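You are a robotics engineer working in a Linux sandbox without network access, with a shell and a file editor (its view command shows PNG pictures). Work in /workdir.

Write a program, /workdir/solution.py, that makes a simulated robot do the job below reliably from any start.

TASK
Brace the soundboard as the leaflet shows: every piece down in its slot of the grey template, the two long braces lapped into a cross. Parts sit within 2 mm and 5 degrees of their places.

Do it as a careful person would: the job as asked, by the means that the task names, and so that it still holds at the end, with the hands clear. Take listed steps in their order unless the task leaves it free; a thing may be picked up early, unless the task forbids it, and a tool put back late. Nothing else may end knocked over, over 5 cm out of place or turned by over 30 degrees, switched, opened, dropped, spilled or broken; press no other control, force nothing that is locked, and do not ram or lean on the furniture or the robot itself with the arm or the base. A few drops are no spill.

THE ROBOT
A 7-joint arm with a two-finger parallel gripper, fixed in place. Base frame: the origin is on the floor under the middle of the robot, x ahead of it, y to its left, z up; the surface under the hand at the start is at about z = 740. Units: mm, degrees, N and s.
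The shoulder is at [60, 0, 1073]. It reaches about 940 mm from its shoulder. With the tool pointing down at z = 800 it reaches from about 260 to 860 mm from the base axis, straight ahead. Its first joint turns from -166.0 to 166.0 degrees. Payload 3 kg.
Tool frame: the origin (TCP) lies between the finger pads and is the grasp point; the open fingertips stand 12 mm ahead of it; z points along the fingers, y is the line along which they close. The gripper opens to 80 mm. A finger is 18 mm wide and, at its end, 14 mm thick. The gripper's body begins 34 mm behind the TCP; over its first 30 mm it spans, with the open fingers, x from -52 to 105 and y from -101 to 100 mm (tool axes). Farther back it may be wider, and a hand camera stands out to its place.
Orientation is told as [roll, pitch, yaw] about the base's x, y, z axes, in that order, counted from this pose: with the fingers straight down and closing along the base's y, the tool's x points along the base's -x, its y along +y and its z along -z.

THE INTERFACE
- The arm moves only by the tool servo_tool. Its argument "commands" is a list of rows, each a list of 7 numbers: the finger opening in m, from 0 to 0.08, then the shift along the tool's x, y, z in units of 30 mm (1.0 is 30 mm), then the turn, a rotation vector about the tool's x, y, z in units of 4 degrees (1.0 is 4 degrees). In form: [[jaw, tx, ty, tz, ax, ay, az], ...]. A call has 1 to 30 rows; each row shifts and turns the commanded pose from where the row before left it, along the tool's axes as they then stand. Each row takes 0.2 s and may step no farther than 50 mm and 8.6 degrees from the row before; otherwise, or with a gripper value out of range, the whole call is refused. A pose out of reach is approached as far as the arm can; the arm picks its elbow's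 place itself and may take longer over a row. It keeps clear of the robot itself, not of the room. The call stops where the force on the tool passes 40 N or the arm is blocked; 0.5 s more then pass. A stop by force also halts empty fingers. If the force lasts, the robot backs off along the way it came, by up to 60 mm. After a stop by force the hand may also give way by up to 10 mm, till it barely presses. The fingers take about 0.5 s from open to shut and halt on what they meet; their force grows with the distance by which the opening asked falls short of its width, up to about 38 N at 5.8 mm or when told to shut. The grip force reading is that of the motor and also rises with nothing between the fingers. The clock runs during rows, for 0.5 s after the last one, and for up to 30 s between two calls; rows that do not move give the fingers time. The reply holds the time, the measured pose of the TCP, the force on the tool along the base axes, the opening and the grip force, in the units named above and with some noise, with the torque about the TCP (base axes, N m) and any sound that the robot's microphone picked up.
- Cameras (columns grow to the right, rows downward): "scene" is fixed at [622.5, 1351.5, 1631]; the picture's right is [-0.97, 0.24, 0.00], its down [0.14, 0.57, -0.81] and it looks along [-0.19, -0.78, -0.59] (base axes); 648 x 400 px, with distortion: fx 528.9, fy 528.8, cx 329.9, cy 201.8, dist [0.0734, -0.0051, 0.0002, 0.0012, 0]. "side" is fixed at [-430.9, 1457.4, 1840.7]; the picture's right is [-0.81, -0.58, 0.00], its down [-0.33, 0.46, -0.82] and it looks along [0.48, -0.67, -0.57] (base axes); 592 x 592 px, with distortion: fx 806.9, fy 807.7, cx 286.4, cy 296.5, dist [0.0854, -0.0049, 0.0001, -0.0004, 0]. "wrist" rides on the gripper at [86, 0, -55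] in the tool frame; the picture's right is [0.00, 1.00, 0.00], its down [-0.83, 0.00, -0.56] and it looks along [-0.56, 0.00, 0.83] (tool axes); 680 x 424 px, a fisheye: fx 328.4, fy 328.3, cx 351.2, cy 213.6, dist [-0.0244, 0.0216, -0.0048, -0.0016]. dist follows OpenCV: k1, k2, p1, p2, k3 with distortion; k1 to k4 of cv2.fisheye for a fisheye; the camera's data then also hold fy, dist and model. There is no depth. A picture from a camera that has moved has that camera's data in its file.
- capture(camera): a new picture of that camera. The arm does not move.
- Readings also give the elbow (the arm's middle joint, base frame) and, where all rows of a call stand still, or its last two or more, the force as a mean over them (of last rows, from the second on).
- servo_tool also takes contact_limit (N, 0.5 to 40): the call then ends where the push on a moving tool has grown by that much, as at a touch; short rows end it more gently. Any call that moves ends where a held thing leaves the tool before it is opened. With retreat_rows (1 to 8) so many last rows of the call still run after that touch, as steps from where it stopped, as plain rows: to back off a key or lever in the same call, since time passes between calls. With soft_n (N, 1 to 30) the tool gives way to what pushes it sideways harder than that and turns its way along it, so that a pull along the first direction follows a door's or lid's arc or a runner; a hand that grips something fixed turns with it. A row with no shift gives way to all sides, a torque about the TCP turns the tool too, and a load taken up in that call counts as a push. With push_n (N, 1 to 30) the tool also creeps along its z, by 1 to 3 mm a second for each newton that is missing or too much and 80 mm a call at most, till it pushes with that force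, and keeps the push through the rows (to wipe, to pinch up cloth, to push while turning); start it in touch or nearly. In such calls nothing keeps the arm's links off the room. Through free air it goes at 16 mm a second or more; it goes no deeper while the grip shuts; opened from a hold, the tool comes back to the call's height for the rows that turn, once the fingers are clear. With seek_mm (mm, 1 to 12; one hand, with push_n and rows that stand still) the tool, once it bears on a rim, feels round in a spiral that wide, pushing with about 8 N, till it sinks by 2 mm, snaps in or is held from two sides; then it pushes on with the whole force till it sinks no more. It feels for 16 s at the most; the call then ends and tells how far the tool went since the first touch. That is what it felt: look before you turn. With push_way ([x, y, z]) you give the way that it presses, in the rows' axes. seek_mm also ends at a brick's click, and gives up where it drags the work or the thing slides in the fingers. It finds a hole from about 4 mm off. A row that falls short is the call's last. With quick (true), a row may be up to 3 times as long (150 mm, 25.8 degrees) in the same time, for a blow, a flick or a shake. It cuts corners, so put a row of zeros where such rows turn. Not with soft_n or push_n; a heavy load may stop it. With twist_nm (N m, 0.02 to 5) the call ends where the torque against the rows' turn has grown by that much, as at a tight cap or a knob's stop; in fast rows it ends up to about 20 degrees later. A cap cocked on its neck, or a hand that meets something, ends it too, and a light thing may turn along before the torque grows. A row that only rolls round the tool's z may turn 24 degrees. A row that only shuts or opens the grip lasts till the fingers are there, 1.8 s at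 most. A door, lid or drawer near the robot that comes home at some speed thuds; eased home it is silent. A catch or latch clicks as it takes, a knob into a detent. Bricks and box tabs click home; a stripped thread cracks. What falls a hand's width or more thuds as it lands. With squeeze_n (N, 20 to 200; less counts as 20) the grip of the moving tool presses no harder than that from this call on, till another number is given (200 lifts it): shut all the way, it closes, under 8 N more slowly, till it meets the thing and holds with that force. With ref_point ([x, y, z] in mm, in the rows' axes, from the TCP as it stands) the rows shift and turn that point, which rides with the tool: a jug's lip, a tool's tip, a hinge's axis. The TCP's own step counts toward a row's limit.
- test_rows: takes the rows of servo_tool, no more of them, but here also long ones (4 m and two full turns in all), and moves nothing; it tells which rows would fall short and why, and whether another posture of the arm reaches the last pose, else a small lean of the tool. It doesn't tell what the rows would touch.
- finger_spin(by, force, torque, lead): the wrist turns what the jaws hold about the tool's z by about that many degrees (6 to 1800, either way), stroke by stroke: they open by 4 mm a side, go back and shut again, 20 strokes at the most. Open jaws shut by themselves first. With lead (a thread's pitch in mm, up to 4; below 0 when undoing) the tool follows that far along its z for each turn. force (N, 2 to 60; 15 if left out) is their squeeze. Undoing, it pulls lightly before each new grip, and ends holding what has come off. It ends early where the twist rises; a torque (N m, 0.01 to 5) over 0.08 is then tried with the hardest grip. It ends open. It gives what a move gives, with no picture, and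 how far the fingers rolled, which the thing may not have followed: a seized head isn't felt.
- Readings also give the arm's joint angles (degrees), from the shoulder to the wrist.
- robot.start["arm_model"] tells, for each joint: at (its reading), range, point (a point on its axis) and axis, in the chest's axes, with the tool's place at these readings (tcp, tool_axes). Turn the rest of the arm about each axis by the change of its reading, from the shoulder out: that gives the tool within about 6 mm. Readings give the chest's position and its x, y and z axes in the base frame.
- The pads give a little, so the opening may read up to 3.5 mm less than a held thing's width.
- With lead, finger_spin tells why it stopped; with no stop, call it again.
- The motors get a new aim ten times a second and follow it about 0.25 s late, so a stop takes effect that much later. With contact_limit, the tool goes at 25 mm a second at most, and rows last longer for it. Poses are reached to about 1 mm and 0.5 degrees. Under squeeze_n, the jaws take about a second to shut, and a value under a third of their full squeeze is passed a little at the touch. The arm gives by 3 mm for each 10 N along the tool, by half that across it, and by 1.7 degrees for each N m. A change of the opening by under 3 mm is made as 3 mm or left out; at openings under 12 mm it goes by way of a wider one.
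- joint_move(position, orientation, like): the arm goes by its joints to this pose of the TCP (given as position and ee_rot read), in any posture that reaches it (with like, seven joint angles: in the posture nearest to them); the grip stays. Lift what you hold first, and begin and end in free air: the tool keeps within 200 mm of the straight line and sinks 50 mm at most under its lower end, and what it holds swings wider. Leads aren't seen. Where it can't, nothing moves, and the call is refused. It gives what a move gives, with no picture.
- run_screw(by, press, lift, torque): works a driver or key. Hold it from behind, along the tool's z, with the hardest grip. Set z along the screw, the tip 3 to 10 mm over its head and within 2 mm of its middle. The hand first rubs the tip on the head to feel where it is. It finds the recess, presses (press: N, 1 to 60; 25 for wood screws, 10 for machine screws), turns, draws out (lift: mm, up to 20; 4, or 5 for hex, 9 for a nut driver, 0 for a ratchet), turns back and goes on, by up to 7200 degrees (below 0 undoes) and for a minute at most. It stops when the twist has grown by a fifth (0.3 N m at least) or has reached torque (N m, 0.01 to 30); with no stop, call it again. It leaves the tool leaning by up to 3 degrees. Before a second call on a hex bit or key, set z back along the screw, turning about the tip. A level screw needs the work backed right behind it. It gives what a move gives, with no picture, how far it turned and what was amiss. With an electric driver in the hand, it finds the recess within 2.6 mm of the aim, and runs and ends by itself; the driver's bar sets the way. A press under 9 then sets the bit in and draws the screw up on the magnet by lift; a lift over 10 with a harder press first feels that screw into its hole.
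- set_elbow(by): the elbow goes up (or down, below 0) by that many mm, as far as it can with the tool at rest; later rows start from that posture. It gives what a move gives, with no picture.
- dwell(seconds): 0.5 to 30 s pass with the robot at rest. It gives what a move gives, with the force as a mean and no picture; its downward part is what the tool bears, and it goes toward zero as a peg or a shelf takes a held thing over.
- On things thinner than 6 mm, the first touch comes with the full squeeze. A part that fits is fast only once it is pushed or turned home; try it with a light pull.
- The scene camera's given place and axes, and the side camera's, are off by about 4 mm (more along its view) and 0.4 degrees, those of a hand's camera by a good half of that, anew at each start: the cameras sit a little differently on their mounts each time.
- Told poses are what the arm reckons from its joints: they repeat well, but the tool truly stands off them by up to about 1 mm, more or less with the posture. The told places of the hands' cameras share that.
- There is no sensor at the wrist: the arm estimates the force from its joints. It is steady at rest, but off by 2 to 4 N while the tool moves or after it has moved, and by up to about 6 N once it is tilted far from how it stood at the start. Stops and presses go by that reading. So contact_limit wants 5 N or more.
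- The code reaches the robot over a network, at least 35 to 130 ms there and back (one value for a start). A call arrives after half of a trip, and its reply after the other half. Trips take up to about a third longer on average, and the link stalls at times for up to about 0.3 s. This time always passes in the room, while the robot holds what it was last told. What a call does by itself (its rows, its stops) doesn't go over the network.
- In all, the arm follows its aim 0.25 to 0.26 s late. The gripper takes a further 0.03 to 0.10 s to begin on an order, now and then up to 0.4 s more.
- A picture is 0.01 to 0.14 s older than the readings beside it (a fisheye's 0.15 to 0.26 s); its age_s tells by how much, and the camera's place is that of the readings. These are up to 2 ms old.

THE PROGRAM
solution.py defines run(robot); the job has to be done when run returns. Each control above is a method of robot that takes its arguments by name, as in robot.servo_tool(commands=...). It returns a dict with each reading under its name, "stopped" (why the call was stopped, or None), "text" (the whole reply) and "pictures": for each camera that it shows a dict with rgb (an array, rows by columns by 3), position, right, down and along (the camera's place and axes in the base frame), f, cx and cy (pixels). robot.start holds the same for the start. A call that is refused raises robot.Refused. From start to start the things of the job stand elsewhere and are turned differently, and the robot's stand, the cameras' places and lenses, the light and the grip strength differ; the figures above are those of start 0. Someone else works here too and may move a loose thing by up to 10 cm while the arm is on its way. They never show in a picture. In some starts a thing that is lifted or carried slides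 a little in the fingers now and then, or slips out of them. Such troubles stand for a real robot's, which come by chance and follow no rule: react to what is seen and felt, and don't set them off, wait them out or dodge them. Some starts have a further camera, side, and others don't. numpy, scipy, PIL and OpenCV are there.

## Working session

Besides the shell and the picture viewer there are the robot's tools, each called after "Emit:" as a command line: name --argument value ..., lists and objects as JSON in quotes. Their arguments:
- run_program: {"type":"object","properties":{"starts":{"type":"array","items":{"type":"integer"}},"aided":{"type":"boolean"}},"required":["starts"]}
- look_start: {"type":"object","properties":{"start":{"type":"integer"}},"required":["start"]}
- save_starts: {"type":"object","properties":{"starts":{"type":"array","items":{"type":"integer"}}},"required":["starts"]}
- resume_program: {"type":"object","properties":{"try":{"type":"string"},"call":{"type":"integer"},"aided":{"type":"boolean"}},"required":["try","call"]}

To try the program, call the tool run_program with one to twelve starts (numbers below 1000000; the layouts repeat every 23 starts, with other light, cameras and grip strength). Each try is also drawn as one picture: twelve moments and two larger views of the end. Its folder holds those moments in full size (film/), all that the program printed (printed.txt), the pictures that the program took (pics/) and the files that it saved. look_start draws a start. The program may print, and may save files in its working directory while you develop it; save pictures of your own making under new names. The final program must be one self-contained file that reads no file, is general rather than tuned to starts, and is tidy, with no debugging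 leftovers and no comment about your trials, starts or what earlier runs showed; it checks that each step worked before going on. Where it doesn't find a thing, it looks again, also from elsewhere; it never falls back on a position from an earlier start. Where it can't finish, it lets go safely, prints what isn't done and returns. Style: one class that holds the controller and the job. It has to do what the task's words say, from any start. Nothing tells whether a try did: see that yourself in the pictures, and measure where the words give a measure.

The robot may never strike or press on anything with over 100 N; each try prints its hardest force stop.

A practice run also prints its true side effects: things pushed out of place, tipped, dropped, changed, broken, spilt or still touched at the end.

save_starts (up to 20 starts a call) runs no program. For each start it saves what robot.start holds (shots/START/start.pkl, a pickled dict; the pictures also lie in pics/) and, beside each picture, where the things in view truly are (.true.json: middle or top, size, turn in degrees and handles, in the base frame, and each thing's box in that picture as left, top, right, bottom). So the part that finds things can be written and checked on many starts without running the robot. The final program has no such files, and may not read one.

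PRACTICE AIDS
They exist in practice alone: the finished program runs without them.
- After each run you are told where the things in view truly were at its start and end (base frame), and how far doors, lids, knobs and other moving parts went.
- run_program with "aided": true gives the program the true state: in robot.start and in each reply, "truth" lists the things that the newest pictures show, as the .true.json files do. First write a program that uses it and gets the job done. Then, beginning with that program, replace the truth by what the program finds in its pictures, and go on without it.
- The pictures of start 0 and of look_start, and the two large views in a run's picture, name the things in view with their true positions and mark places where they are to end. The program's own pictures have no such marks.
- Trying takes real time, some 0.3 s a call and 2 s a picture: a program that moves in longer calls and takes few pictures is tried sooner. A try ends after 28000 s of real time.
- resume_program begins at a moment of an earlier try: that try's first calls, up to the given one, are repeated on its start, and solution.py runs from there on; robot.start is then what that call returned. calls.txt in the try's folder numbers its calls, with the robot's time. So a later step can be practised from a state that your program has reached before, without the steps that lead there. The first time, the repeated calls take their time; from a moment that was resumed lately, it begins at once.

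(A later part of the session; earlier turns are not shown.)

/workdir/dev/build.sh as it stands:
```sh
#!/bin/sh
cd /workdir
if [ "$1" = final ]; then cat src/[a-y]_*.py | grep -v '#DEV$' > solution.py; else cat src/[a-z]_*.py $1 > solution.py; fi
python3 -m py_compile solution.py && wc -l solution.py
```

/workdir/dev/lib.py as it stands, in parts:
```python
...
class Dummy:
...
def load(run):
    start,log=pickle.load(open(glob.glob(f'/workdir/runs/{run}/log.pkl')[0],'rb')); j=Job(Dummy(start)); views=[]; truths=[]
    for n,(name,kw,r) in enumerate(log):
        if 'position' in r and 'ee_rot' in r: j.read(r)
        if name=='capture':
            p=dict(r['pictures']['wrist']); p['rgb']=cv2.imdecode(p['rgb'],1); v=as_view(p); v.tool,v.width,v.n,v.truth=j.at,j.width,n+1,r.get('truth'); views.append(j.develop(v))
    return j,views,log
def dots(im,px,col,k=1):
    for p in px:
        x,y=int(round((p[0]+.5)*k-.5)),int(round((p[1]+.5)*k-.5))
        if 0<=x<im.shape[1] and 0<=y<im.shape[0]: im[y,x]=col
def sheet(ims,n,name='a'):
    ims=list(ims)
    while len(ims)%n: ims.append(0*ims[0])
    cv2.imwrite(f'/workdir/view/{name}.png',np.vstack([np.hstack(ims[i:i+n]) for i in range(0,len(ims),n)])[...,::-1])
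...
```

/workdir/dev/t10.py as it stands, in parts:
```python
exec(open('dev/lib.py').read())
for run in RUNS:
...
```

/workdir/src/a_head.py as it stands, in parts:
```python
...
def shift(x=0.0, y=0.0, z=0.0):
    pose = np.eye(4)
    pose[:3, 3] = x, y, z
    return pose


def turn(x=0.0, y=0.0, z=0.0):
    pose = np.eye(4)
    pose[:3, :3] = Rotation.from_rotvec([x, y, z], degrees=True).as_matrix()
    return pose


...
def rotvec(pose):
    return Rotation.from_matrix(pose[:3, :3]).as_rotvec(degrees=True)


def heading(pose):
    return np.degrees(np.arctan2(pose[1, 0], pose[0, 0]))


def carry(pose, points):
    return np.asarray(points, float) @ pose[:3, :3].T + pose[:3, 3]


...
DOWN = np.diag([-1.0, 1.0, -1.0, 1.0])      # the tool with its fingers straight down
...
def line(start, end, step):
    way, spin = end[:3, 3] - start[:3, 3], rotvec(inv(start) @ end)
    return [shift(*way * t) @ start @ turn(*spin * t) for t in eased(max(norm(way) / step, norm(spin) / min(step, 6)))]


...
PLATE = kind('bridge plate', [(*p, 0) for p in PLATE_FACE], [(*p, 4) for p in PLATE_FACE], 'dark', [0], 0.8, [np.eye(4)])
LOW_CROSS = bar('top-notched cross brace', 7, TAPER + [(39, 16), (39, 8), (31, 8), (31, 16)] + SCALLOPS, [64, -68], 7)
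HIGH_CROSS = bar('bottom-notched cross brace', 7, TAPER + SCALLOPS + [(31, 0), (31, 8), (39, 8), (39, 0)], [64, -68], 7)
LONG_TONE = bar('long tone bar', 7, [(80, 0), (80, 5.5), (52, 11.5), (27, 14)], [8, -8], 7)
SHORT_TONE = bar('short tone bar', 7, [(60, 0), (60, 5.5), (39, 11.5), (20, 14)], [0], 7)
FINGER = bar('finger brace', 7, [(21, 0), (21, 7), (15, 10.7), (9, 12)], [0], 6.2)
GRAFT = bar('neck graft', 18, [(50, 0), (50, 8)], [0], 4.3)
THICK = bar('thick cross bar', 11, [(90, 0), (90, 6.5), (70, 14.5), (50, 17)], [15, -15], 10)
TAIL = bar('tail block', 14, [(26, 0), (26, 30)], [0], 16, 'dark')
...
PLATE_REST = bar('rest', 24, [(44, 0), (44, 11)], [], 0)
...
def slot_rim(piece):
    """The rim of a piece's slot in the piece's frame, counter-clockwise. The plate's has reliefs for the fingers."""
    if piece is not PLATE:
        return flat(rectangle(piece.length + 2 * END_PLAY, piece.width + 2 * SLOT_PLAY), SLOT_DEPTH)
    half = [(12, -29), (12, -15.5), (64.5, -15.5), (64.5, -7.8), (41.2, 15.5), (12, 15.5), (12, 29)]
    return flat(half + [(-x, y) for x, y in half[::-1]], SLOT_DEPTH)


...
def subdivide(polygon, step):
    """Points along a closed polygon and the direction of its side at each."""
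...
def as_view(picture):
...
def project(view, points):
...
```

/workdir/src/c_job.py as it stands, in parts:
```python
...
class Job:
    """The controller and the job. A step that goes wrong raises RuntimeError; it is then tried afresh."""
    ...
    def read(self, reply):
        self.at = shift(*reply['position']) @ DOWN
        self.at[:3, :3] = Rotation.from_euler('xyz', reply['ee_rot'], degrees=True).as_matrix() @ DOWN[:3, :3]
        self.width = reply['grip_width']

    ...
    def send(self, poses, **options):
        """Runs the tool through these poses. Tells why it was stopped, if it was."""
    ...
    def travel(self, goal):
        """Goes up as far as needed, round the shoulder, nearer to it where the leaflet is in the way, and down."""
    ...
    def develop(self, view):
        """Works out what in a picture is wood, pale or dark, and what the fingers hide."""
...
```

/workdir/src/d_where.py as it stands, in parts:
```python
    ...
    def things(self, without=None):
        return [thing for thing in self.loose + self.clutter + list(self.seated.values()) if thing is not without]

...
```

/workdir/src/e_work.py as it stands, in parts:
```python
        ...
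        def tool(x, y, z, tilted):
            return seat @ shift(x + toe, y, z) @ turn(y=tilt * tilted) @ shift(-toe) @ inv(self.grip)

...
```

Emit:
run_program --starts '[8]' --aided true

```text
start 8: the program ran to its end; ended at 217 s after 79 calls; force stops 11, the hardest at 61 N; side effects: br plate is still touched; picture: runs/010_start8/film.png
truly, at the start (base frame, mm): top-notched cross brace middle [682.0, 358.0, 748.0], turned -157.0 degrees; bottom-notched cross brace middle [342.0, -387.0, 748.0], turned -87.0 degrees; thick cross bar middle [514.0, -307.0, 748.0], turned 164.0 degrees; long tone bar middle [396.0, 511.0, 747.0], turned -8.0 degrees; short tone bar middle [756.0, 500.0, 747.0], turned 125.0 degrees; finger brace middle [502.0, 358.0, 746.0], turned 82.0 degrees; finger brace middle [436.0, 435.0, 746.0], turned 118.0 degrees; finger brace middle [349.0, 346.0, 746.0], turned -100.0 degrees; finger brace middle [501.0, -484.0, 746.0], turned 175.0 degrees; finger brace middle [696.0, -412.0, 746.0], turned 54.0 degrees; finger brace middle [419.0, -398.0, 746.0], turned -152.0 degrees; flat neck graft middle [658.0, -232.0, 744.0], turned 165.0 degrees; tail block middle [427.0, 319.0, 755.0], turned -63.0 degrees; dark bridge plate middle [586.0, -400.0, 753.0], turned -75.0 degrees
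truly, at the end (base frame, mm): top-notched cross brace middle [682.0, 358.0, 748.0], turned -157.0 degrees; bottom-notched cross brace middle [342.0, -387.0, 748.0], turned -87.0 degrees; thick cross bar middle [514.0, -307.0, 748.0], turned 164.0 degrees; long tone bar middle [396.0, 511.0, 747.0], turned -8.0 degrees; short tone bar middle [756.0, 500.0, 747.0], turned 125.0 degrees; finger brace middle [502.0, 358.0, 746.0], turned 82.0 degrees; finger brace middle [436.0, 435.0, 746.0], turned 118.0 degrees; finger brace middle [349.0, 346.0, 746.0], turned -100.0 degrees; finger brace middle [501.0, -484.0, 746.0], turned 175.0 degrees; finger brace middle [696.0, -412.0, 746.0], turned 54.0 degrees; finger brace middle [419.0, -398.0, 746.0], turned -152.0 degrees; flat neck graft middle [658.0, -232.0, 744.0], turned 165.0 degrees; tail block middle [427.0, 319.0, 755.0], turned -63.0 degrees; dark bridge plate middle [504.0, 86.0, 758.0], turned -90.0 degrees; bracing leaflet middle [848.0, -74.0, 873.0], turned -90.0 degrees
Not finished: stopped in row 4: the force on the tool passed its limit at 55 N (the readings are from after the stop); the commanded pose is now the measured one. Not in their slots: bridge plate, top-notched cross brace, bottom-notched cross brace, long tone bar, short tone bar, finger brace, finger brace, finger brace, finger brace, finger brace, finger brace, neck graft, thick cross bar, tail block
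Traceback (most recent call last):
  File "solution.py", line 1223, in run
    try: DEV(j) if 'DEV' in globals() else j.run()
                                           ~~~~~^^
  File "solution.py", line 1178, in run
    self.move(line(self.aim, shift(z=120) @ self.aim, 30))
    ~~~~~~~~~^^^^^^^^^^^^^^^^^^^^^^^^^^^^^^^^^^^^^^^^^^^^^
  File "solution.py", line 585, in move
    raise RuntimeError(stopped)
RuntimeError: stopped in row 3: the force on the tool passed its limit at 51 N (the readings are from after the stop); the commanded pose is now the measured one

calls 79 cpu 20 seated 0
```

```bash
cd /workdir && cut -c1-200 runs/010_start8/trace.txt | head -40; sed -n 50,66p runs/010_start8/calls.txt | cut -c1-200
```

```text
32    stop: stopped in row 28: the force on the tool changed by as much as was asked; the commanded po z=772.5 w=0.0 [0.3, -0.1, -0.9]
33 feel_template -> 760.5
33 find_pieces . . 720 -> None
33    missing []
33 get_bearings -> None
35    side bridge plate(585.7 -399.5 751.1 -165.0)0.93
35 inspect bridge plate(585.7 -399.5 751.1 -165.0)0.76 -> .
37    along [-0.27  0.61  0.11] -0.02 0.92
42 pick bridge plate(586.2 -400.0 751.2 -165.0)0.76 (585.7 -399.4 763.9 -165.0) . -> None
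45    in hand [0.63 0.19 0.27] [-0.    0.1  -0.18] 0.73
45    grip [ 0.09 -0.24 13.09] slot [ 0.54 -0.03  0.09] 0.01 0.94
45 aim_at_slot 0 (505.0 86.3 755.5 -180.0) -> (504.5 86.3 755.6 -179.9)
48    tap 0 0 3.22
51    tap 0 0.6 3.32
54    tap 0 -0.6 3.42
57    tap 0.7 0 -0.88
57 insert 0 (504.5 86.3 755.6 -179.9) -> True
60    stop: stopped in row 5: the force on the tool passed its limit at 43 N (the readings are from af z=767.8 w=29.5 [5.3, -0.8, -5.2]
60 attempt TROUBLE stopped in row 5: the force on the tool passed its limit at 43 N (the readings are from after the stop); the commanded pose is now the measured one
62    stop: stopped in row 4: the force on the tool passed its limit at 55 N (the readings are from af z=767.8 w=29.5 [3.7, -1.6, -5.6]
62 recover TROUBLE stopped in row 4: the force on the tool passed its limit at 55 N (the readings are from after the stop); the commanded pose is now the measured one
64    stop: stopped in row 4: the force on the tool passed its limit at 60 N (the readings are from af z=768.0 w=29.5 [2.7, -0.5, -3.9]
64 recover TROUBLE stopped in row 4: the force on the tool passed its limit at 60 N (the readings are from after the stop); the commanded pose is now the measured one
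66    stop: stopped in row 4: the force on the tool passed its limit at 61 N (the readings are from af z=768.1 w=29.5 [1.3, -1.7, -4.5]
66 recover TROUBLE stopped in row 4: the force on the tool passed its limit at 61 N (the readings are from after the stop); the commanded pose is now the measured one
68    stop: stopped in row 4: the force on the tool passed its limit at 51 N (the readings are from af z=768.1 w=29.5 [3.1, -1.7, -6.5]
68 recover TROUBLE stopped in row 4: the force on the tool passed its limit at 51 N (the readings are from after the stop); the commanded pose is now the measured one
70    stop: stopped in row 5: the force on the tool passed its limit at 47 N (the readings are from af z=768.2 w=29.5 [3.9, -0.6, -5.7]
70 recover TROUBLE stopped in row 5: the force on the tool passed its limit at 47 N (the readings are from after the stop); the commanded pose is now the measured one
72    stop: stopped in row 4: the force on the tool passed its limit at 58 N (the readings are from af z=768.3 w=29.5 [3.1, 0.2, -5.6]
72 recover TROUBLE stopped in row 4: the force on the tool passed its limit at 58 N (the readings are from after the stop); the commanded pose is now the measured one
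74    stop: stopped in row 4: the force on the tool passed its limit at 47 N (the readings are from af z=768.7 w=29.5 [3.0, -0.8, -6.5]
74 recover TROUBLE stopped in row 4: the force on the tool passed its limit at 47 N (the readings are from after the stop); the commanded pose is now the measured one
76    stop: stopped in row 5: the force on the tool passed its limit at 47 N (the readings are from af z=768.7 w=29.5 [2.7, -0.8, -5.4]
76 recover TROUBLE stopped in row 5: the force on the tool passed its limit at 47 N (the readings are from after the stop); the commanded pose is now the measured one
78    stop: stopped in row 4: the force on the tool passed its limit at 55 N (the readings are from af z=768.8 w=29.5 [3.0, -0.6, -5.7]
78 recover TROUBLE stopped in row 4: the force on the tool passed its limit at 55 N (the readings are from after the stop); the commanded pose is now the measured one
79    stop: stopped in row 3: the force on the tool passed its limit at 51 N (the readings are from af z=768.9 w=29.5 [3.3, -0.7, -6.5]
50 116.0 s servo_tool
51 121.1 s servo_tool
52 122.9 s servo_tool
53 124.4 s servo_tool
54 129.6 s servo_tool
55 131.3 s servo_tool
56 132.9 s servo_tool
57 138.2 s servo_tool
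58 139.4 s servo_tool
59 145.4 s servo_tool
60 146.9 s servo_tool
61 153.3 s servo_tool
62 154.6 s servo_tool
63 161.0 s servo_tool
64 162.3 s servo_tool
65 168.7 s servo_tool
66 170.0 s servo_tool
```

```bash
cd /workdir && cat >> dev/lib.py <<'EOF'
def note(*a): print(*[np.round(x,2) if isinstance(x,(float,np.ndarray,np.floating)) else x for x in a])
def brief(x): return x.piece.name+str(x.pose[:3,3])+' %.1f %.2f'%(heading(x.pose),x.score)
KINDS={k.name:k for k in (PLATE,LOW_CROSS,HIGH_CROSS,LONG_TONE,SHORT_TONE,FINGER,GRAFT,THICK,TAIL,PLATE_REST)}
class Run:
    def __init__(s,name):
        s.dir=glob.glob(f'/workdir/runs/{name}*')[0]; s.start,s.log,s.snaps=pickle.load(open(s.dir+'/log.pkl','rb'))
    def job(s,n,name=None):
        """state at the last traced entry at or before call n"""
        k,nm,b=[x for x in s.snaps if x[0]<=n and name in (None,x[1])][-1]; a,st=pickle.loads(b); j=Job(Dummy(s.start)); vars(j).update(st)
        for t in j.things()+([j.held] if j.held else [])+[x for x in a if hasattr(x,'piece')]: t.piece=KINDS[t.piece.name]
        return j,a
    def view(s,j,n):
        r=s.log[n-1][2]; p=dict(r['pictures']['wrist']); p['rgb']=cv2.imread(f'{s.dir}/pics/{n:03d}_wrist.png')[...,::-1].copy()
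        j.read(r); v=as_view(p); v.tool,v.width,v.truth=j.at,j.width,r.get('truth'); return j.develop(v)
    def shots(s,a=0,b=1e9): return [i+1 for i,x in enumerate(s.log) if x[0]=='capture' and a<=i+1<=b]
def overlay(v,items,k=2,box=None,dim=True):
    im=v.lens['rgb'].copy()
    if dim: im[v.clear==0]=im[v.clear==0]*.6
    im=cv2.resize(im,None,fx=k,fy=k,interpolation=cv2.INTER_CUBIC)
    for pts,col in items: dots(im,project(v,pts),col,k)
    return im if box is None else im[box[1]*k:box[3]*k,box[0]*k:box[2]*k]
EOF
cat > dev/t11.py <<'EOF'
exec(open('dev/lib.py').read())
R=Run('010'); j,a=R.job(45,'insert'); v=R.view(j,45); seat=a[1]
for n in range(45,60):
    r=R.log[n-1][2]; j.read(r); P=inv(seat)@j.at@j.grip; print(n,P[:3,3],rotvec(P),r['force'],r['grip_width'])
P=v.tool@j.grip
sheet([overlay(v,[(carry(P,PLATE.points),(0,255,0)),(carry(seat,subdivide(slot_rim(PLATE),1)[0]),(255,0,255))],3,(130,60,560,400))],1)
EOF
python3 dev/t11.py
```

```text
Traceback (most recent call last):
  File "/workdir/dev/t11.py", line 2, in <module>
    R=Run('010'); j,a=R.job(45,'insert'); v=R.view(j,45); seat=a[1]
                                            ~~~~~~^^^^^^
  File "<string>", line 57, in view
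  File "<string>", line 548, in read
KeyError: 'position'
```

View /workdir/view/a.png

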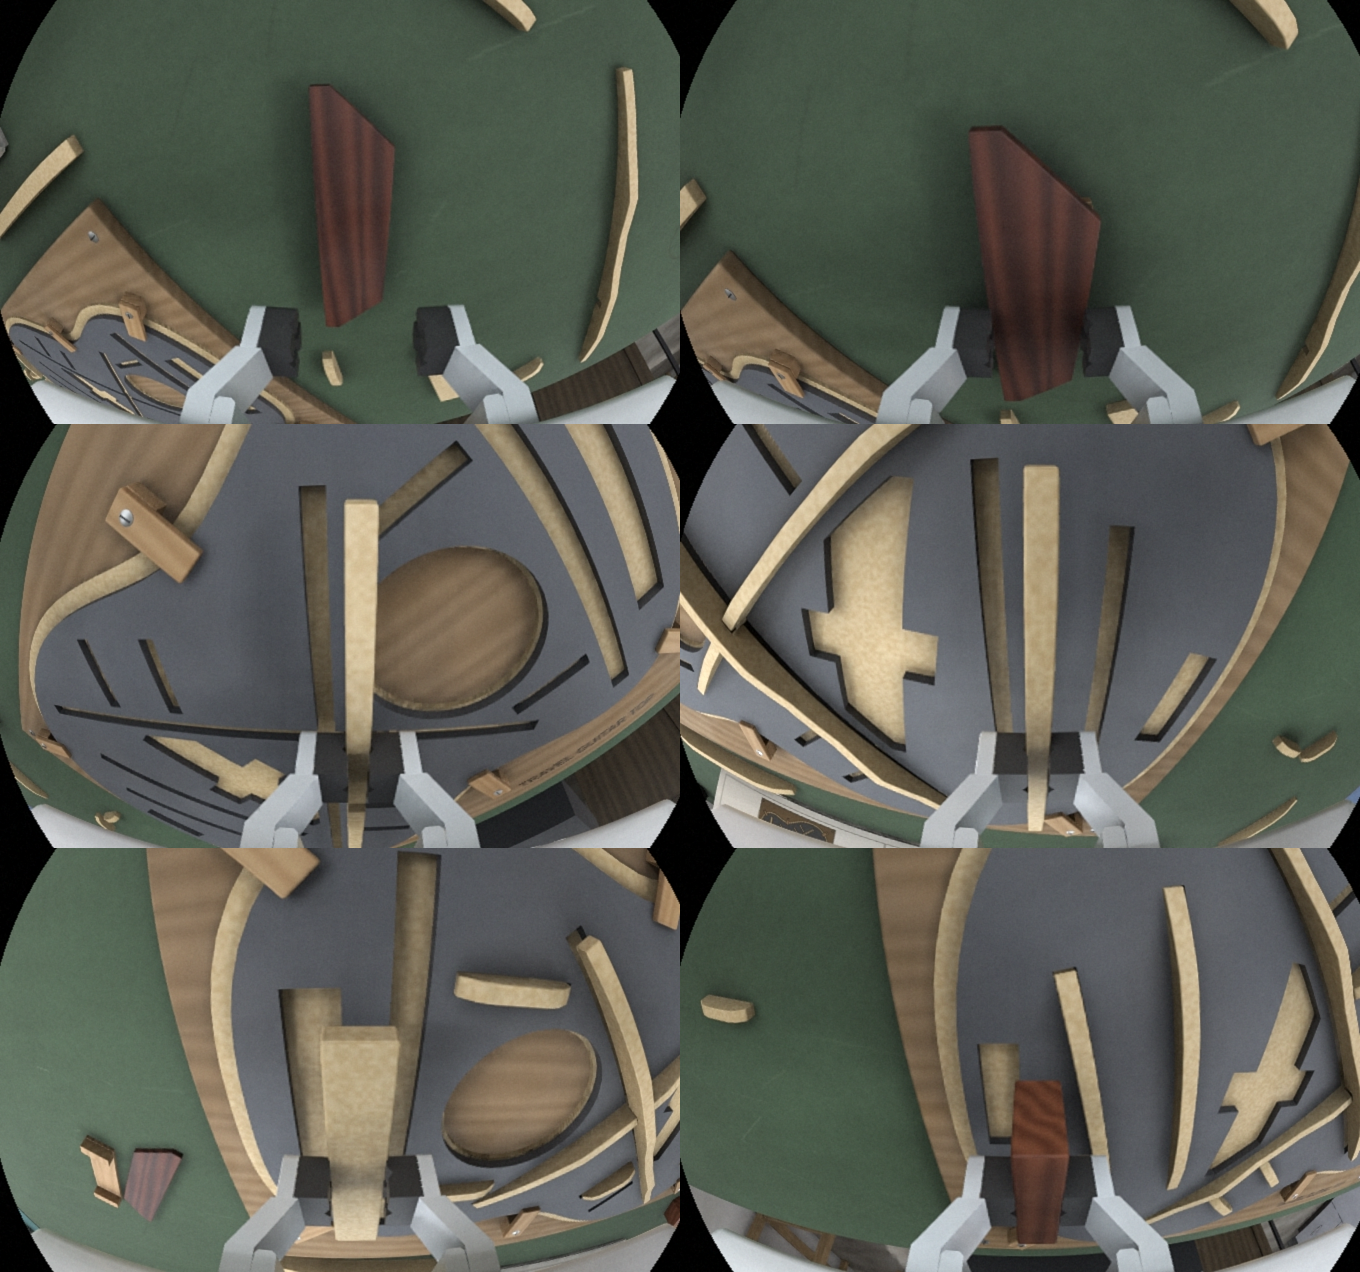

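```bash
cd /workdir && sed -i "s/        j.read(r); v=as_view(p)/        j.read([x[2] for x in s.log[:n] if 'ee_rot' in x[2]][-1]); v=as_view(p)/" dev/lib.py && sed -i 's/range(45,60)/range(46,60)/; s/,3,(130,60,560,400)/,2,(130,60,560,400)/' dev/t11.py && python3 dev/t11.py
```

```text
46 [ 0.24  0.14 21.12] [ 0.21 -0.1  -0.4 ] [-0.5, 0.1, -1.4] 28.8
47 [-1.25  0.26  8.33] [0.2 1.6 0. ] [0.7, 0.1, -1.8] 28.8
48 [ 0.14 -0.01  3.22] [-0.59 -0.1  -0.1 ] [-2.4, -0.6, 9.6] 28.8
49 [ 0.24 -0.4   4.62] [-0.09 -0.1   0.1 ] [0.9, 0.1, -0.7] 28.8
50 [-2.    0.99  8.93] [-0.1   1.4   0.11] [0.5, 0.4, -1.7] 28.8
51 [ 0.2  -0.09  3.32] [-0.49  0.1  -0.1 ] [-1.9, -1.1, 8.5] 28.8
52 [0.7  0.52 4.82] [ 0.01  0.1  -0.1 ] [0.0, -0.4, -1.7] 28.8
53 [-0.98 -0.86  9.12] [ 0.1  1.3 -0.1] [0.3, -1.1, -2.4] 28.8
54 [ 0.2  -0.24  3.42] [-0.29  0.1  -0.2 ] [-3.4, -2.0, 8.6] 28.8
55 [-0.03 -0.13  4.42] [ 0.21  0.2  -0.1 ] [-0.4, -0.9, -2.3] 28.8
56 [-0.78 -0.89  9.72] [ 0.   1.3 -0.1] [-0.6, -0.2, -2.4] 28.8
57 [ 0.38  0.26 -0.88] [ 0.11  0.2  -0.3 ] [3.1, -0.9, -0.9] 28.8
58 [ 0.35  0.26 -0.88] [ 0.11  0.3  -0.3 ] [2.8, -0.7, -0.5] 28.8
59 [ 0.32  0.26 -0.98] [ 0.11  0.   -0.1 ] [2.6, -0.6, 0.7] 29.5
```

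View /workdir/view/a.png

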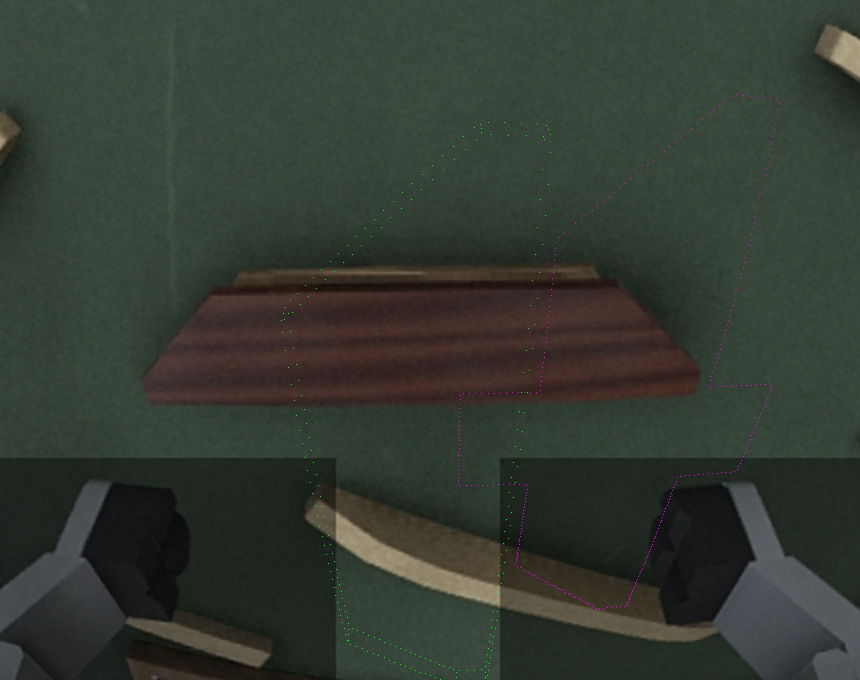

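```bash
cd /workdir && ls runs/010_start8/pics | grep png | tr '\n' ' ' && sed -i "s|p\['rgb'\]=cv2.imread(f'{s.dir}/pics/{n:03d}_wrist.png')|p['rgb']=cv2.imread(sorted(glob.glob(s.dir+'/pics/*_wrist.png'))[1+s.shots().index(n)])|" dev/lib.py && cat > dev/exp4.py <<'EOF'
def DEV(j):
    for P in (shift(500,100,800)@turn(z=20)@DOWN, shift(450,-150,800)@turn(z=100)@DOWN):
        j.travel(shift(z=40)@P); A=j.aim
        def go(tag,x=0,y=0,z=0,t=0,w=0,step=1.2,still=2):
            G=A@DOWN@shift(x,y,z)@turn(0,t,w)@DOWN; j.send(line(j.aim,G,step)+[G]*still); E=inv(G@DOWN)@j.at@DOWN
            note('%-10s'%tag,np.array([x,y,z,t,w],float),E[:3,3],rotvec(E))
        go('rest'); go('down',z=-10,step=5); go('rest',z=-10); go('rest',z=-10,still=10); go('down',z=-13); go('down',z=-16); go('down',z=-19)
        go('up',z=-16); go('up',z=-10,step=5); go('down',z=-13); go('down',z=-19); go('up',z=-5,step=5); go('down',z=-13,step=5)
        for y in (.5,1,1.5,2,1.5,1,.5,0): go('y',y=y,z=-13)
        for x in (.5,1,2,1,0): go('x',x=x,z=-13)
        go('tilt',z=-13,t=3); go('down',z=-16,t=3); go('level',z=-19); go('up',z=-5,step=5); go('tilt',z=-13,t=3,step=5); go('down',z=-16,t=3); go('level',z=-19)
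        for w in (.2,.4,.6,.4,.2,0): go('yaw',z=-19,w=w)
EOF
dev/build.sh dev/exp4.py
```

```text
000_scene.png 000_side.png 000_wrist.png 001_wrist.png 004_wrist.png 006_wrist.png 009_wrist.png 011_wrist.png 014_wrist.png 016_wrist.png 019_wrist.png 021_wrist.png 024_wrist.png 026_wrist.png 029_wrist.png 031_wrist.png 034_wrist.png 036_wrist.png 045_wrist.png 047_wrist.png 058_wrist.png 1238 solution.py
```

Emit:
run_program --starts '[8]' --aided true

```text
start 8: the program ran to its end; ended at 145 s after 80 calls; force stops 0; side effects: none; picture: runs/011_start8/film.png
truly, at the start (base frame, mm): top-notched cross brace middle [682.0, 358.0, 748.0], turned -157.0 degrees; bottom-notched cross brace middle [342.0, -387.0, 748.0], turned -87.0 degrees; thick cross bar middle [514.0, -307.0, 748.0], turned 164.0 degrees; long tone bar middle [396.0, 511.0, 747.0], turned -8.0 degrees; short tone bar middle [756.0, 500.0, 747.0], turned 125.0 degrees; finger brace middle [502.0, 358.0, 746.0], turned 82.0 degrees; finger brace middle [436.0, 435.0, 746.0], turned 118.0 degrees; finger brace middle [349.0, 346.0, 746.0], turned -100.0 degrees; finger brace middle [501.0, -484.0, 746.0], turned 175.0 degrees; finger brace middle [696.0, -412.0, 746.0], turned 54.0 degrees; finger brace middle [419.0, -398.0, 746.0], turned -152.0 degrees; flat neck graft middle [658.0, -232.0, 744.0], turned 165.0 degrees; tail block middle [427.0, 319.0, 755.0], turned -63.0 degrees; dark bridge plate middle [586.0, -400.0, 753.0], turned -75.0 degrees
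truly, at the end (base frame, mm): top-notched cross brace middle [682.0, 358.0, 748.0], turned -157.0 degrees; bottom-notched cross brace middle [342.0, -387.0, 748.0], turned -87.0 degrees; thick cross bar middle [514.0, -307.0, 748.0], turned 164.0 degrees; long tone bar middle [396.0, 511.0, 747.0], turned -8.0 degrees; short tone bar middle [756.0, 500.0, 747.0], turned 125.0 degrees; finger brace middle [502.0, 358.0, 746.0], turned 82.0 degrees; finger brace middle [436.0, 435.0, 746.0], turned 118.0 degrees; finger brace middle [349.0, 346.0, 746.0], turned -100.0 degrees; finger brace middle [501.0, -484.0, 746.0], turned 175.0 degrees; finger brace middle [696.0, -412.0, 746.0], turned 54.0 degrees; finger brace middle [419.0, -398.0, 746.0], turned -152.0 degrees; flat neck graft middle [658.0, -232.0, 744.0], turned 165.0 degrees; tail block middle [427.0, 319.0, 755.0], turned -63.0 degrees; dark bridge plate middle [586.0, -400.0, 753.0], turned -75.0 degrees; wooden rest middle [586.0, -400.0, 745.0], turned 15.0 degrees; bracing leaflet middle [848.0, -74.0, 873.0], turned -90.0 degrees
calls 80 cpu 0 seated 0
```

```bash
cd /workdir && cat runs/011_start8/trace.txt | sed 's/  */ /g'
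```

```text
2 rest [0. 0. 0. 0. 0.] [ 0. -0. 0.1] [-0. -0. -0.]
3 down [ 0. 0. -10. 0. 0.] [ 0.49 -0.06 -0.2 ] [-0. -0. -0.]
4 rest [ 0. 0. -10. 0. 0.] [ 0.49 -0.06 -0.1 ] [-0. -0. -0.]
5 rest [ 0. 0. -10. 0. 0.] [ 0.49 -0.06 -0.1 ] [-0. -0. -0.]
6 down [ 0. 0. -13. 0. 0.] [ 0.17 -0.05 0.5 ] [-0. -0. -0.]
7 down [ 0. 0. -16. 0. 0.] [0.04 0.21 0.7 ] [-0. -0. -0.]
8 down [ 0. 0. -19. 0. 0.] [0.51 0.05 0.4 ] [-0. -0. -0.]
9 up [ 0. 0. -16. 0. 0.] [0.14 0.18 0.8 ] [-0. -0. -0.]
10 up [ 0. 0. -10. 0. 0.] [0.3 0.01 0.7 ] [-0. -0. -0.]
11 down [ 0. 0. -13. 0. 0.] [-0.21 0.09 0.2 ] [-0. -0. -0.]
12 down [ 0. 0. -19. 0. 0.] [0.23 0.15 0.6 ] [-0. -0. -0.]
13 up [ 0. 0. -5. 0. 0.] [-0.13 0.26 0.6 ] [-0. -0. -0.]
14 down [ 0. 0. -13. 0. 0.] [-0.15 -0.04 0.4 ] [-0. -0. -0.]
15 y [ 0. 0.5 -13. 0. 0. ] [-0.11 -0.44 0.5 ] [-0. -0. -0.]
16 y [ 0. 1. -13. 0. 0.] [-0.11 -0.94 0.5 ] [-0. -0. -0.]
17 y [ 0. 1.5 -13. 0. 0. ] [ 0.57 -0.74 0.2 ] [-0. -0. -0.]
18 y [ 0. 2. -13. 0. 0.] [-0.2 -0.42 0.51] [-0. -0. -0.]
19 y [ 0. 1.5 -13. 0. 0. ] [ 0.51 -0.61 0.5 ] [-0. -0. -0.]
20 y [ 0. 1. -13. 0. 0.] [ 0.01 -0.89 0.5 ] [-0. -0. -0.]
21 y [ 0. 0.5 -13. 0. 0. ] [ 0.01 -0.38 0.4 ] [-0. -0. -0.]
22 y [ 0. 0. -13. 0. 0.] [ 0.12 -0.46 0.5 ] [-0. -0. -0.]
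23 x [ 0.5 0. -13. 0. 0. ] [-0.38 -0.46 0.5 ] [-0. -0. -0.]
24 x [ 1. 0. -13. 0. 0.] [-0. -0.99 0.4 ] [-0. -0. -0.]
25 x [ 2. 0. -13. 0. 0.] [-0.64 -0.27 0.4 ] [-0. -0. -0.]
26 x [ 1. 0. -13. 0. 0.] [-0.07 -1.17 0.2 ] [-0. -0. -0.]
27 x [ 0. 0. -13. 0. 0.] [ 0.28 -0.62 0.5 ] [-0. -0. -0.]
28 tilt [ 0. 0. -13. 3. 0.] [-0.35 -0.82 0.48] [-0.01 0.1 0.11]
29 down [ 0. 0. -16. 3. 0.] [-0.26 -0.54 0.49] [-0.01 0.1 0.11]
30 level [ 0. 0. -19. 0. 0.] [-0.76 -1.09 0.2 ] [0.1 0.5 0.1]
31 up [ 0. 0. -5. 0. 0.] [-0.67 -0.92 0.3 ] [0.1 0.5 0.1]
32 tilt [ 0. 0. -13. 3. 0.] [-0.63 -0.72 0.37] [-0.01 -0.1 0.1 ]
33 down [ 0. 0. -16. 3. 0.] [-0.62 -0.62 0.67] [-0.01 -0.1 0.1 ]
34 level [ 0. 0. -19. 0. 0.] [-0.79 -1.18 0.7 ] [0.2 0.3 0.1]
35 yaw [ 0. 0. -19. 0. 0.2] [-0.8 -1.18 0.7 ] [ 0.2 0.3 -0.1]
36 yaw [ 0. 0. -19. 0. 0.4] [-0.8 -1.18 0.7 ] [ 0.2 0.3 -0.3]
37 yaw [ 0. 0. -19. 0. 0.6] [-0.8 -1.17 0.7 ] [0.2 0.3 0. ]
38 yaw [ 0. 0. -19. 0. 0.4] [-0.8 -1.18 0.7 ] [0.2 0.3 0.2]
39 yaw [ 0. 0. -19. 0. 0.2] [-0.8 -1.18 0.8 ] [ 0.2 0.3 -0.1]
40 yaw [ 0. 0. -19. 0. 0.] [-0.79 -1.18 0.7 ] [0.2 0.3 0.1]
42 rest [0. 0. 0. 0. 0.] [-0.33 0.04 0.07] [ 0.03 -0.01 -0.14]
43 down [ 0. 0. -10. 0. 0.] [-0.43 -0.06 0.57] [ 0.03 -0.01 -0.14]
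44 rest [ 0. 0. -10. 0. 0.] [-0.43 -0.06 0.57] [ 0.03 -0.01 -0.14]
45 rest [ 0. 0. -10. 0. 0.] [-0.43 -0.06 0.57] [ 0.03 -0.01 -0.14]
46 down [ 0. 0. -13. 0. 0.] [-0.27 0.22 0.37] [ 0.03 -0.01 -0.14]
47 down [ 0. 0. -16. 0. 0.] [-0.09 0.08 0.27] [ 0.03 -0.01 -0.14]
48 down [ 0. 0. -19. 0. 0.] [-0.64 0.38 0.77] [ 0.03 -0.01 -0.14]
49 up [ 0. 0. -16. 0. 0.] [-0.76 0.3 -0.13] [ 0.03 -0.01 -0.14]
50 up [ 0. 0. -10. 0. 0.] [-0.46 0.35 0.47] [-0.07 -0.01 -0.14]
51 down [ 0. 0. -13. 0. 0.] [-0.37 0.84 0.07] [ 0.03 -0.01 -0.14]
52 down [ 0. 0. -19. 0. 0.] [-0.34 0.33 0.67] [-0.07 -0.01 -0.14]
53 up [ 0. 0. -5. 0. 0.] [-0.4 0.75 0.77] [ 0.03 -0.01 -0.14]
54 down [ 0. 0. -13. 0. 0.] [-0.66 0.9 0.46] [ 0.03 -0.01 -0.14]
55 y [ 0. 0.5 -13. 0. 0. ] [-0.68 0.3 0.56] [ 0.03 -0.01 -0.14]
56 y [ 0. 1. -13. 0. 0.] [0.09 0.68 0.46] [-0.07 -0.01 -0.14]
57 y [ 0. 1.5 -13. 0. 0. ] [0.09 0.18 0.46] [ 0.03 -0.01 -0.14]
58 y [ 0. 2. -13. 0. 0.] [-0.96 0.07 0.56] [ 0.03 -0.01 -0.14]
59 y [ 0. 1.5 -13. 0. 0. ] [-1.06 0.58 0.56] [ 0.03 -0.01 -0.14]
60 y [ 0. 1. -13. 0. 0.] [0.09 0.68 0.56] [ 0.03 -0.01 -0.14]
61 y [ 0. 0.5 -13. 0. 0. ] [-0.4 0.15 0.37] [ 0.03 -0.01 -0.14]
62 y [ 0. 0. -13. 0. 0.] [-0.4 0.65 0.37] [ 0.03 -0.01 -0.14]
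63 x [ 0.5 0. -13. 0. 0. ] [-0.9 0.65 0.37] [ 0.03 -0.01 -0.14]
64 x [ 1. 0. -13. 0. 0.] [-0.57 0.19 0.57] [ 0.03 -0.01 -0.14]
65 x [ 2. 0. -13. 0. 0.] [-0.18 0.56 0.47] [ 0.03 -0.01 -0.14]
66 x [ 1. 0. -13. 0. 0.] [-0.63 0.41 0.47] [ 0.03 -0.01 -0.14]
67 x [ 0. 0. -13. 0. 0.] [-0.5 0.66 0.47] [ 0.03 -0.01 -0.14]
68 tilt [ 0. 0. -13. 3. 0.] [-0.38 0.33 0.55] [-0.07 -0.31 -0.14]
69 down [ 0. 0. -16. 3. 0.] [-0.36 0.43 0.55] [-0.07 -0.31 -0.14]
70 level [ 0. 0. -19. 0. 0.] [-0.62 0.48 0.47] [-0.17 -0.21 -0.04]
71 up [ 0. 0. -5. 0. 0.] [-0.75 0.51 0.36] [-0.17 -0.21 -0.04]
72 tilt [ 0. 0. -13. 3. 0.] [-0.07 0.48 0.76] [ 0.13 -0.31 -0.14]
73 down [ 0. 0. -16. 3. 0.] [-0.9 0.83 0.62] [ 0.13 -0.31 -0.14]
74 level [ 0. 0. -19. 0. 0.] [-0.23 0.41 0.47] [ 0.13 -0.11 -0.14]
75 yaw [ 0. 0. -19. 0. 0.2] [-0.23 0.41 0.47] [ 0.13 -0.01 -0.34]
76 yaw [ 0. 0. -19. 0. 0.4] [-0.23 0.41 0.47] [ 0.13 -0.01 -0.04]
77 yaw [ 0. 0. -19. 0. 0.6] [-0.22 0.41 0.47] [ 0.13 -0.01 -0.24]
78 yaw [ 0. 0. -19. 0. 0.4] [-0.23 0.41 0.47] [ 0.13 -0.01 -0.04]
79 yaw [ 0. 0. -19. 0. 0.2] [-0.23 0.41 0.47] [ 0.13 -0.01 0.16]
80 yaw [ 0. 0. -19. 0. 0.] [-0.23 0.41 0.47] [ 0.13 -0.01 -0.14]
```

```bash
cd /workdir && cat > dev/t12.py <<'EOF'
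exec(open('dev/lib.py').read())
R=Run('011'); j=Job(Dummy(R.start)); C=j.at.copy()
for n,(nm,kw,r) in enumerate(R.log):
    for row in kw['commands']: C=C@shift(*np.array(row[1:4])*30)@turn(*np.array(row[4:])*4)
    if 1<n<40 or 52<n<68: print(n+1,len(kw['commands']),C[:3,3],r['position'],np.array(r['position'])-C[:3,3],Rotation.from_matrix((C@DOWN)[:3,:3]).as_euler('xyz',degrees=True),r['ee_rot'],r['joint angles'] if 13<n<22 else '')
EOF
python3 dev/t12.py | sed 's/  */ /g'
```

```text
3 7 [500. 100. 830.] [500.0, 100.1, 829.5] [ 0. 0.1 -0.5] [ 0. 0. 20.] [-0.1, -0.1, 20.0] 
4 5 [500. 100. 830.] [500.0, 100.1, 829.6] [ 0. 0.1 -0.4] [ 0. 0. 20.] [-0.1, -0.1, 20.0] 
5 13 [500. 100. 830.] [500.0, 100.1, 829.6] [ 0. 0.1 -0.4] [ 0. 0. 20.] [-0.1, -0.1, 20.0] 
6 7 [500. 100. 827.] [499.7, 100.0, 827.2] [-0.3 0. 0.2] [ 0. 0. 20.] [-0.1, -0.1, 20.0] 
7 7 [500. 100. 824.] [499.5, 100.2, 824.4] [-0.5 0.2 0.4] [ 0. 0. 20.] [-0.1, -0.1, 20.0] 
8 7 [500. 100. 821.] [500.0, 100.2, 821.1] [0. 0.2 0.1] [ 0. 0. 20.] [-0.1, -0.1, 20.0] 
9 7 [500. 100. 824.] [499.6, 100.2, 824.5] [-0.4 0.2 0.5] [ 0. 0. 20.] [-0.1, -0.1, 20.0] 
10 6 [500. 100. 830.] [499.8, 100.1, 830.4] [-0.2 0.1 0.4] [ 0. 0. 20.] [-0.1, -0.1, 20.0] 
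11 7 [500. 100. 827.] [499.3, 100.0, 826.9] [-0.7 0. -0.1] [ 0. 0. 20.] [-0.1, -0.1, 20.0] 
12 9 [500. 100. 821.] [499.7, 100.2, 821.3] [-0.3 0.2 0.3] [ 0. 0. 20.] [-0.1, -0.1, 20.0] 
13 7 [500. 100. 835.] [499.3, 100.2, 835.3] [-0.7 0.2 0.3] [ 0. 0. 20.] [-0.1, -0.1, 20.0] 
14 6 [500. 100. 827.] [499.4, 99.9, 827.1] [-0.6 -0.1 0.1] [ 0. 0. 20.] [-0.1, -0.1, 20.0] 
15 5 [499.83 100.47 827. ] [499.4, 100.0, 827.2] [-0.43 -0.47 0.2 ] [ 0. 0. 20.] [-0.1, -0.1, 20.0] [20.8, 12.6, -7.2, 146.7, 4.2, 20.7, -10.2]
16 5 [499.66 100.94 827. ] [499.4, 100.0, 827.2] [-0.26 -0.94 0.2 ] [ 0. 0. 20.] [-0.1, -0.1, 20.0] [20.8, 12.6, -7.2, 146.7, 4.2, 20.7, -10.2]
17 5 [499.49 101.41 827. ] [499.8, 100.9, 826.9] [ 0.31 -0.51 -0.1 ] [ 0. 0. 20.] [-0.1, -0.1, 20.0] [20.9, 12.7, -7.2, 146.6, 4.2, 20.8, -10.1]
18 5 [499.32 101.88 827. ] [498.8, 101.4, 827.2] [-0.52 -0.48 0.2 ] [ 0. 0. 20.] [-0.1, -0.1, 20.0] [20.9, 12.6, -7.2, 146.7, 4.2, 20.7, -10.0]
19 5 [499.49 101.41 827. ] [499.7, 101.0, 827.2] [ 0.21 -0.41 0.2 ] [ 0. 0. 20.] [-0.1, -0.1, 20.0] [20.9, 12.7, -7.2, 146.6, 4.2, 20.8, -10.1]
20 5 [499.66 100.94 827. ] [499.5, 100.1, 827.2] [-0.16 -0.84 0.2 ] [ 0. 0. 20.] [-0.1, -0.1, 20.0] [20.8, 12.6, -7.2, 146.7, 4.2, 20.7, -10.2]
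21 5 [499.83 100.47 827. ] [499.5, 100.1, 827.1] [-0.33 -0.37 0.1 ] [ 0. 0. 20.] [-0.1, -0.1, 20.0] [20.8, 12.6, -7.2, 146.7, 4.2, 20.7, -10.2]
22 5 [500. 100. 827.] [499.8, 99.6, 827.2] [-0.2 -0.4 0.2] [ 0. 0. 20.] [-0.1, -0.1, 20.0] [20.7, 12.6, -7.2, 146.6, 4.2, 20.7, -10.3]
23 5 [500.47 100.17 827. ] [499.8, 99.6, 827.2] [-0.67 -0.57 0.2 ] [ 0. 0. 20.] [-0.1, -0.1, 20.0] 
24 5 [500.94 100.34 827. ] [500.8, 99.4, 827.1] [-0.14 -0.94 0.1 ] [ 0. 0. 20.] [-0.1, -0.1, 20.0] 
25 5 [501.88 100.68 827. ] [500.9, 100.2, 827.1] [-0.98 -0.48 0.1 ] [-0. 0. 20.] [-0.1, -0.1, 20.0] 
26 5 [500.94 100.34 827. ] [500.8, 99.2, 826.9] [-0.14 -1.14 -0.1 ] [-0. 0. 20.] [-0.1, -0.1, 20.0] 
27 5 [500. 100. 827.] [500.0, 99.5, 827.2] [ 0. -0.5 0.2] [-0. 0. 20.] [-0.1, -0.1, 20.0] 
28 7 [500. 100. 827.] [499.5, 99.1, 827.2] [-0.5 -0.9 0.2] [-0. 3. 20.] [-0.1, 3.0, 20.1] 
29 7 [500. 100. 824.] [499.5, 99.4, 824.2] [-0.5 -0.6 0.2] [-0. 3. 20.] [-0.1, 3.0, 20.1] 
30 7 [500. 100. 821.] [499.2, 98.7, 820.9] [-0.8 -1.3 -0.1] [-0. 0. 20.] [0.0, 0.4, 20.1] 
31 7 [500. 100. 835.] [499.2, 98.9, 835.0] [-0.8 -1.1 -0. ] [-0. 0. 20.] [0.0, 0.4, 20.1] 
32 6 [500. 100. 827.] [499.2, 99.1, 827.1] [-0.8 -0.9 0.1] [-0. 3. 20.] [-0.1, 2.8, 20.1] 
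33 7 [500. 100. 824.] [499.2, 99.2, 824.4] [-0.8 -0.8 0.4] [-0. 3. 20.] [-0.1, 2.8, 20.1] 
34 7 [500. 100. 821.] [499.2, 98.6, 821.4] [-0.8 -1.4 0.4] [-0. 0. 20.] [0.1, 0.2, 20.1] 
35 5 [500. 100. 821.] [499.2, 98.6, 821.4] [-0.8 -1.4 0.4] [-0. 0. 20.2] [0.1, 0.2, 20.1] 
36 5 [500. 100. 821.] [499.2, 98.6, 821.4] [-0.8 -1.4 0.4] [-0. 0. 20.4] [0.1, 0.2, 20.1] 
37 5 [500. 100. 821.] [499.2, 98.6, 821.4] [-0.8 -1.4 0.4] [-0. 0. 20.6] [0.1, 0.2, 20.6] 
38 5 [500. 100. 821.] [499.2, 98.6, 821.4] [-0.8 -1.4 0.4] [-0. 0. 20.4] [0.1, 0.2, 20.6] 
39 5 [500. 100. 821.] [499.2, 98.6, 821.5] [-0.8 -1.4 0.5] [-0. 0. 20.2] [0.1, 0.2, 20.1] 
40 5 [500. 100. 821.] [499.2, 98.6, 821.4] [-0.8 -1.4 0.4] [-0. 0. 20.] [0.1, 0.2, 20.1] 
54 6 [ 450.47 -149.99 827.15] [449.4, -151.2, 828.1] [-1.07 -1.21 0.95] [ 0.12 -0.08 100. ] [0.1, 0.1, 99.9] 
55 5 [ 449.98 -150.07 827.15] [449.5, -151.2, 828.2] [-0.48 -1.13 1.05] [ 0.12 -0.08 100. ] [0.1, 0.1, 99.9] 
56 5 [ 449.49 -150.16 827.15] [448.5, -150.6, 828.1] [-0.99 -0.44 0.95] [ 0.12 -0.08 100. ] [0.0, 0.1, 99.9] 
57 5 [ 449. -150.25 827.16] [448.5, -150.6, 828.1] [-0.5 -0.35 0.94] [ 0.12 -0.08 100. ] [0.1, 0.1, 99.9] 
58 5 [ 448.5 -150.33 827.16] [448.3, -151.7, 828.2] [-0.2 -1.37 1.04] [ 0.12 -0.08 100. ] [0.1, 0.1, 99.9] 
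59 5 [ 449. -150.25 827.16] [448.3, -151.8, 828.2] [-0.7 -1.55 1.04] [ 0.12 -0.08 100. ] [0.1, 0.1, 99.9] 
60 5 [ 449.49 -150.16 827.15] [448.5, -150.6, 828.2] [-0.99 -0.44 1.05] [ 0.12 -0.08 100. ] [0.1, 0.1, 99.9] 
61 5 [ 449.98 -150.07 827.15] [449.6, -150.9, 828.0] [-0.38 -0.83 0.85] [ 0.12 -0.08 100. ] [0.1, 0.1, 99.9] 
62 5 [ 450.47 -149.99 827.15] [449.6, -150.9, 828.0] [-0.87 -0.91 0.85] [ 0.12 -0.08 100. ] [0.1, 0.1, 99.9] 
63 5 [ 450.39 -149.49 827.15] [449.6, -150.9, 828.0] [-0.79 -1.41 0.85] [ 0.12 -0.08 100. ] [0.1, 0.1, 99.9] 
64 5 [ 450.3 -149. 827.15] [449.9, -150.0, 828.2] [-0.4 -1. 1.05] [ 0.12 -0.08 100. ] [0.1, 0.1, 99.9] 
65 5 [ 450.13 -148.02 827.16] [449.3, -148.7, 828.1] [-0.83 -0.68 0.94] [ 0.12 -0.08 100. ] [0.1, 0.1, 99.9] 
66 5 [ 450.3 -149. 827.15] [449.7, -150.1, 828.1] [-0.6 -1.1 0.95] [ 0.12 -0.08 100. ] [0.1, 0.1, 99.9] 
67 5 [ 450.47 -149.99 827.15] [449.6, -151.0, 828.1] [-0.87 -1.01 0.95] [ 0.12 -0.08 100. ] [0.1, 0.1, 99.9] 
68 7 [ 450.47 -149.99 827.15] [449.9, -150.8, 828.2] [-0.57 -0.81 1.05] [ 0.12 2.92 100.01] [0.0, 2.8, 99.9] 
```

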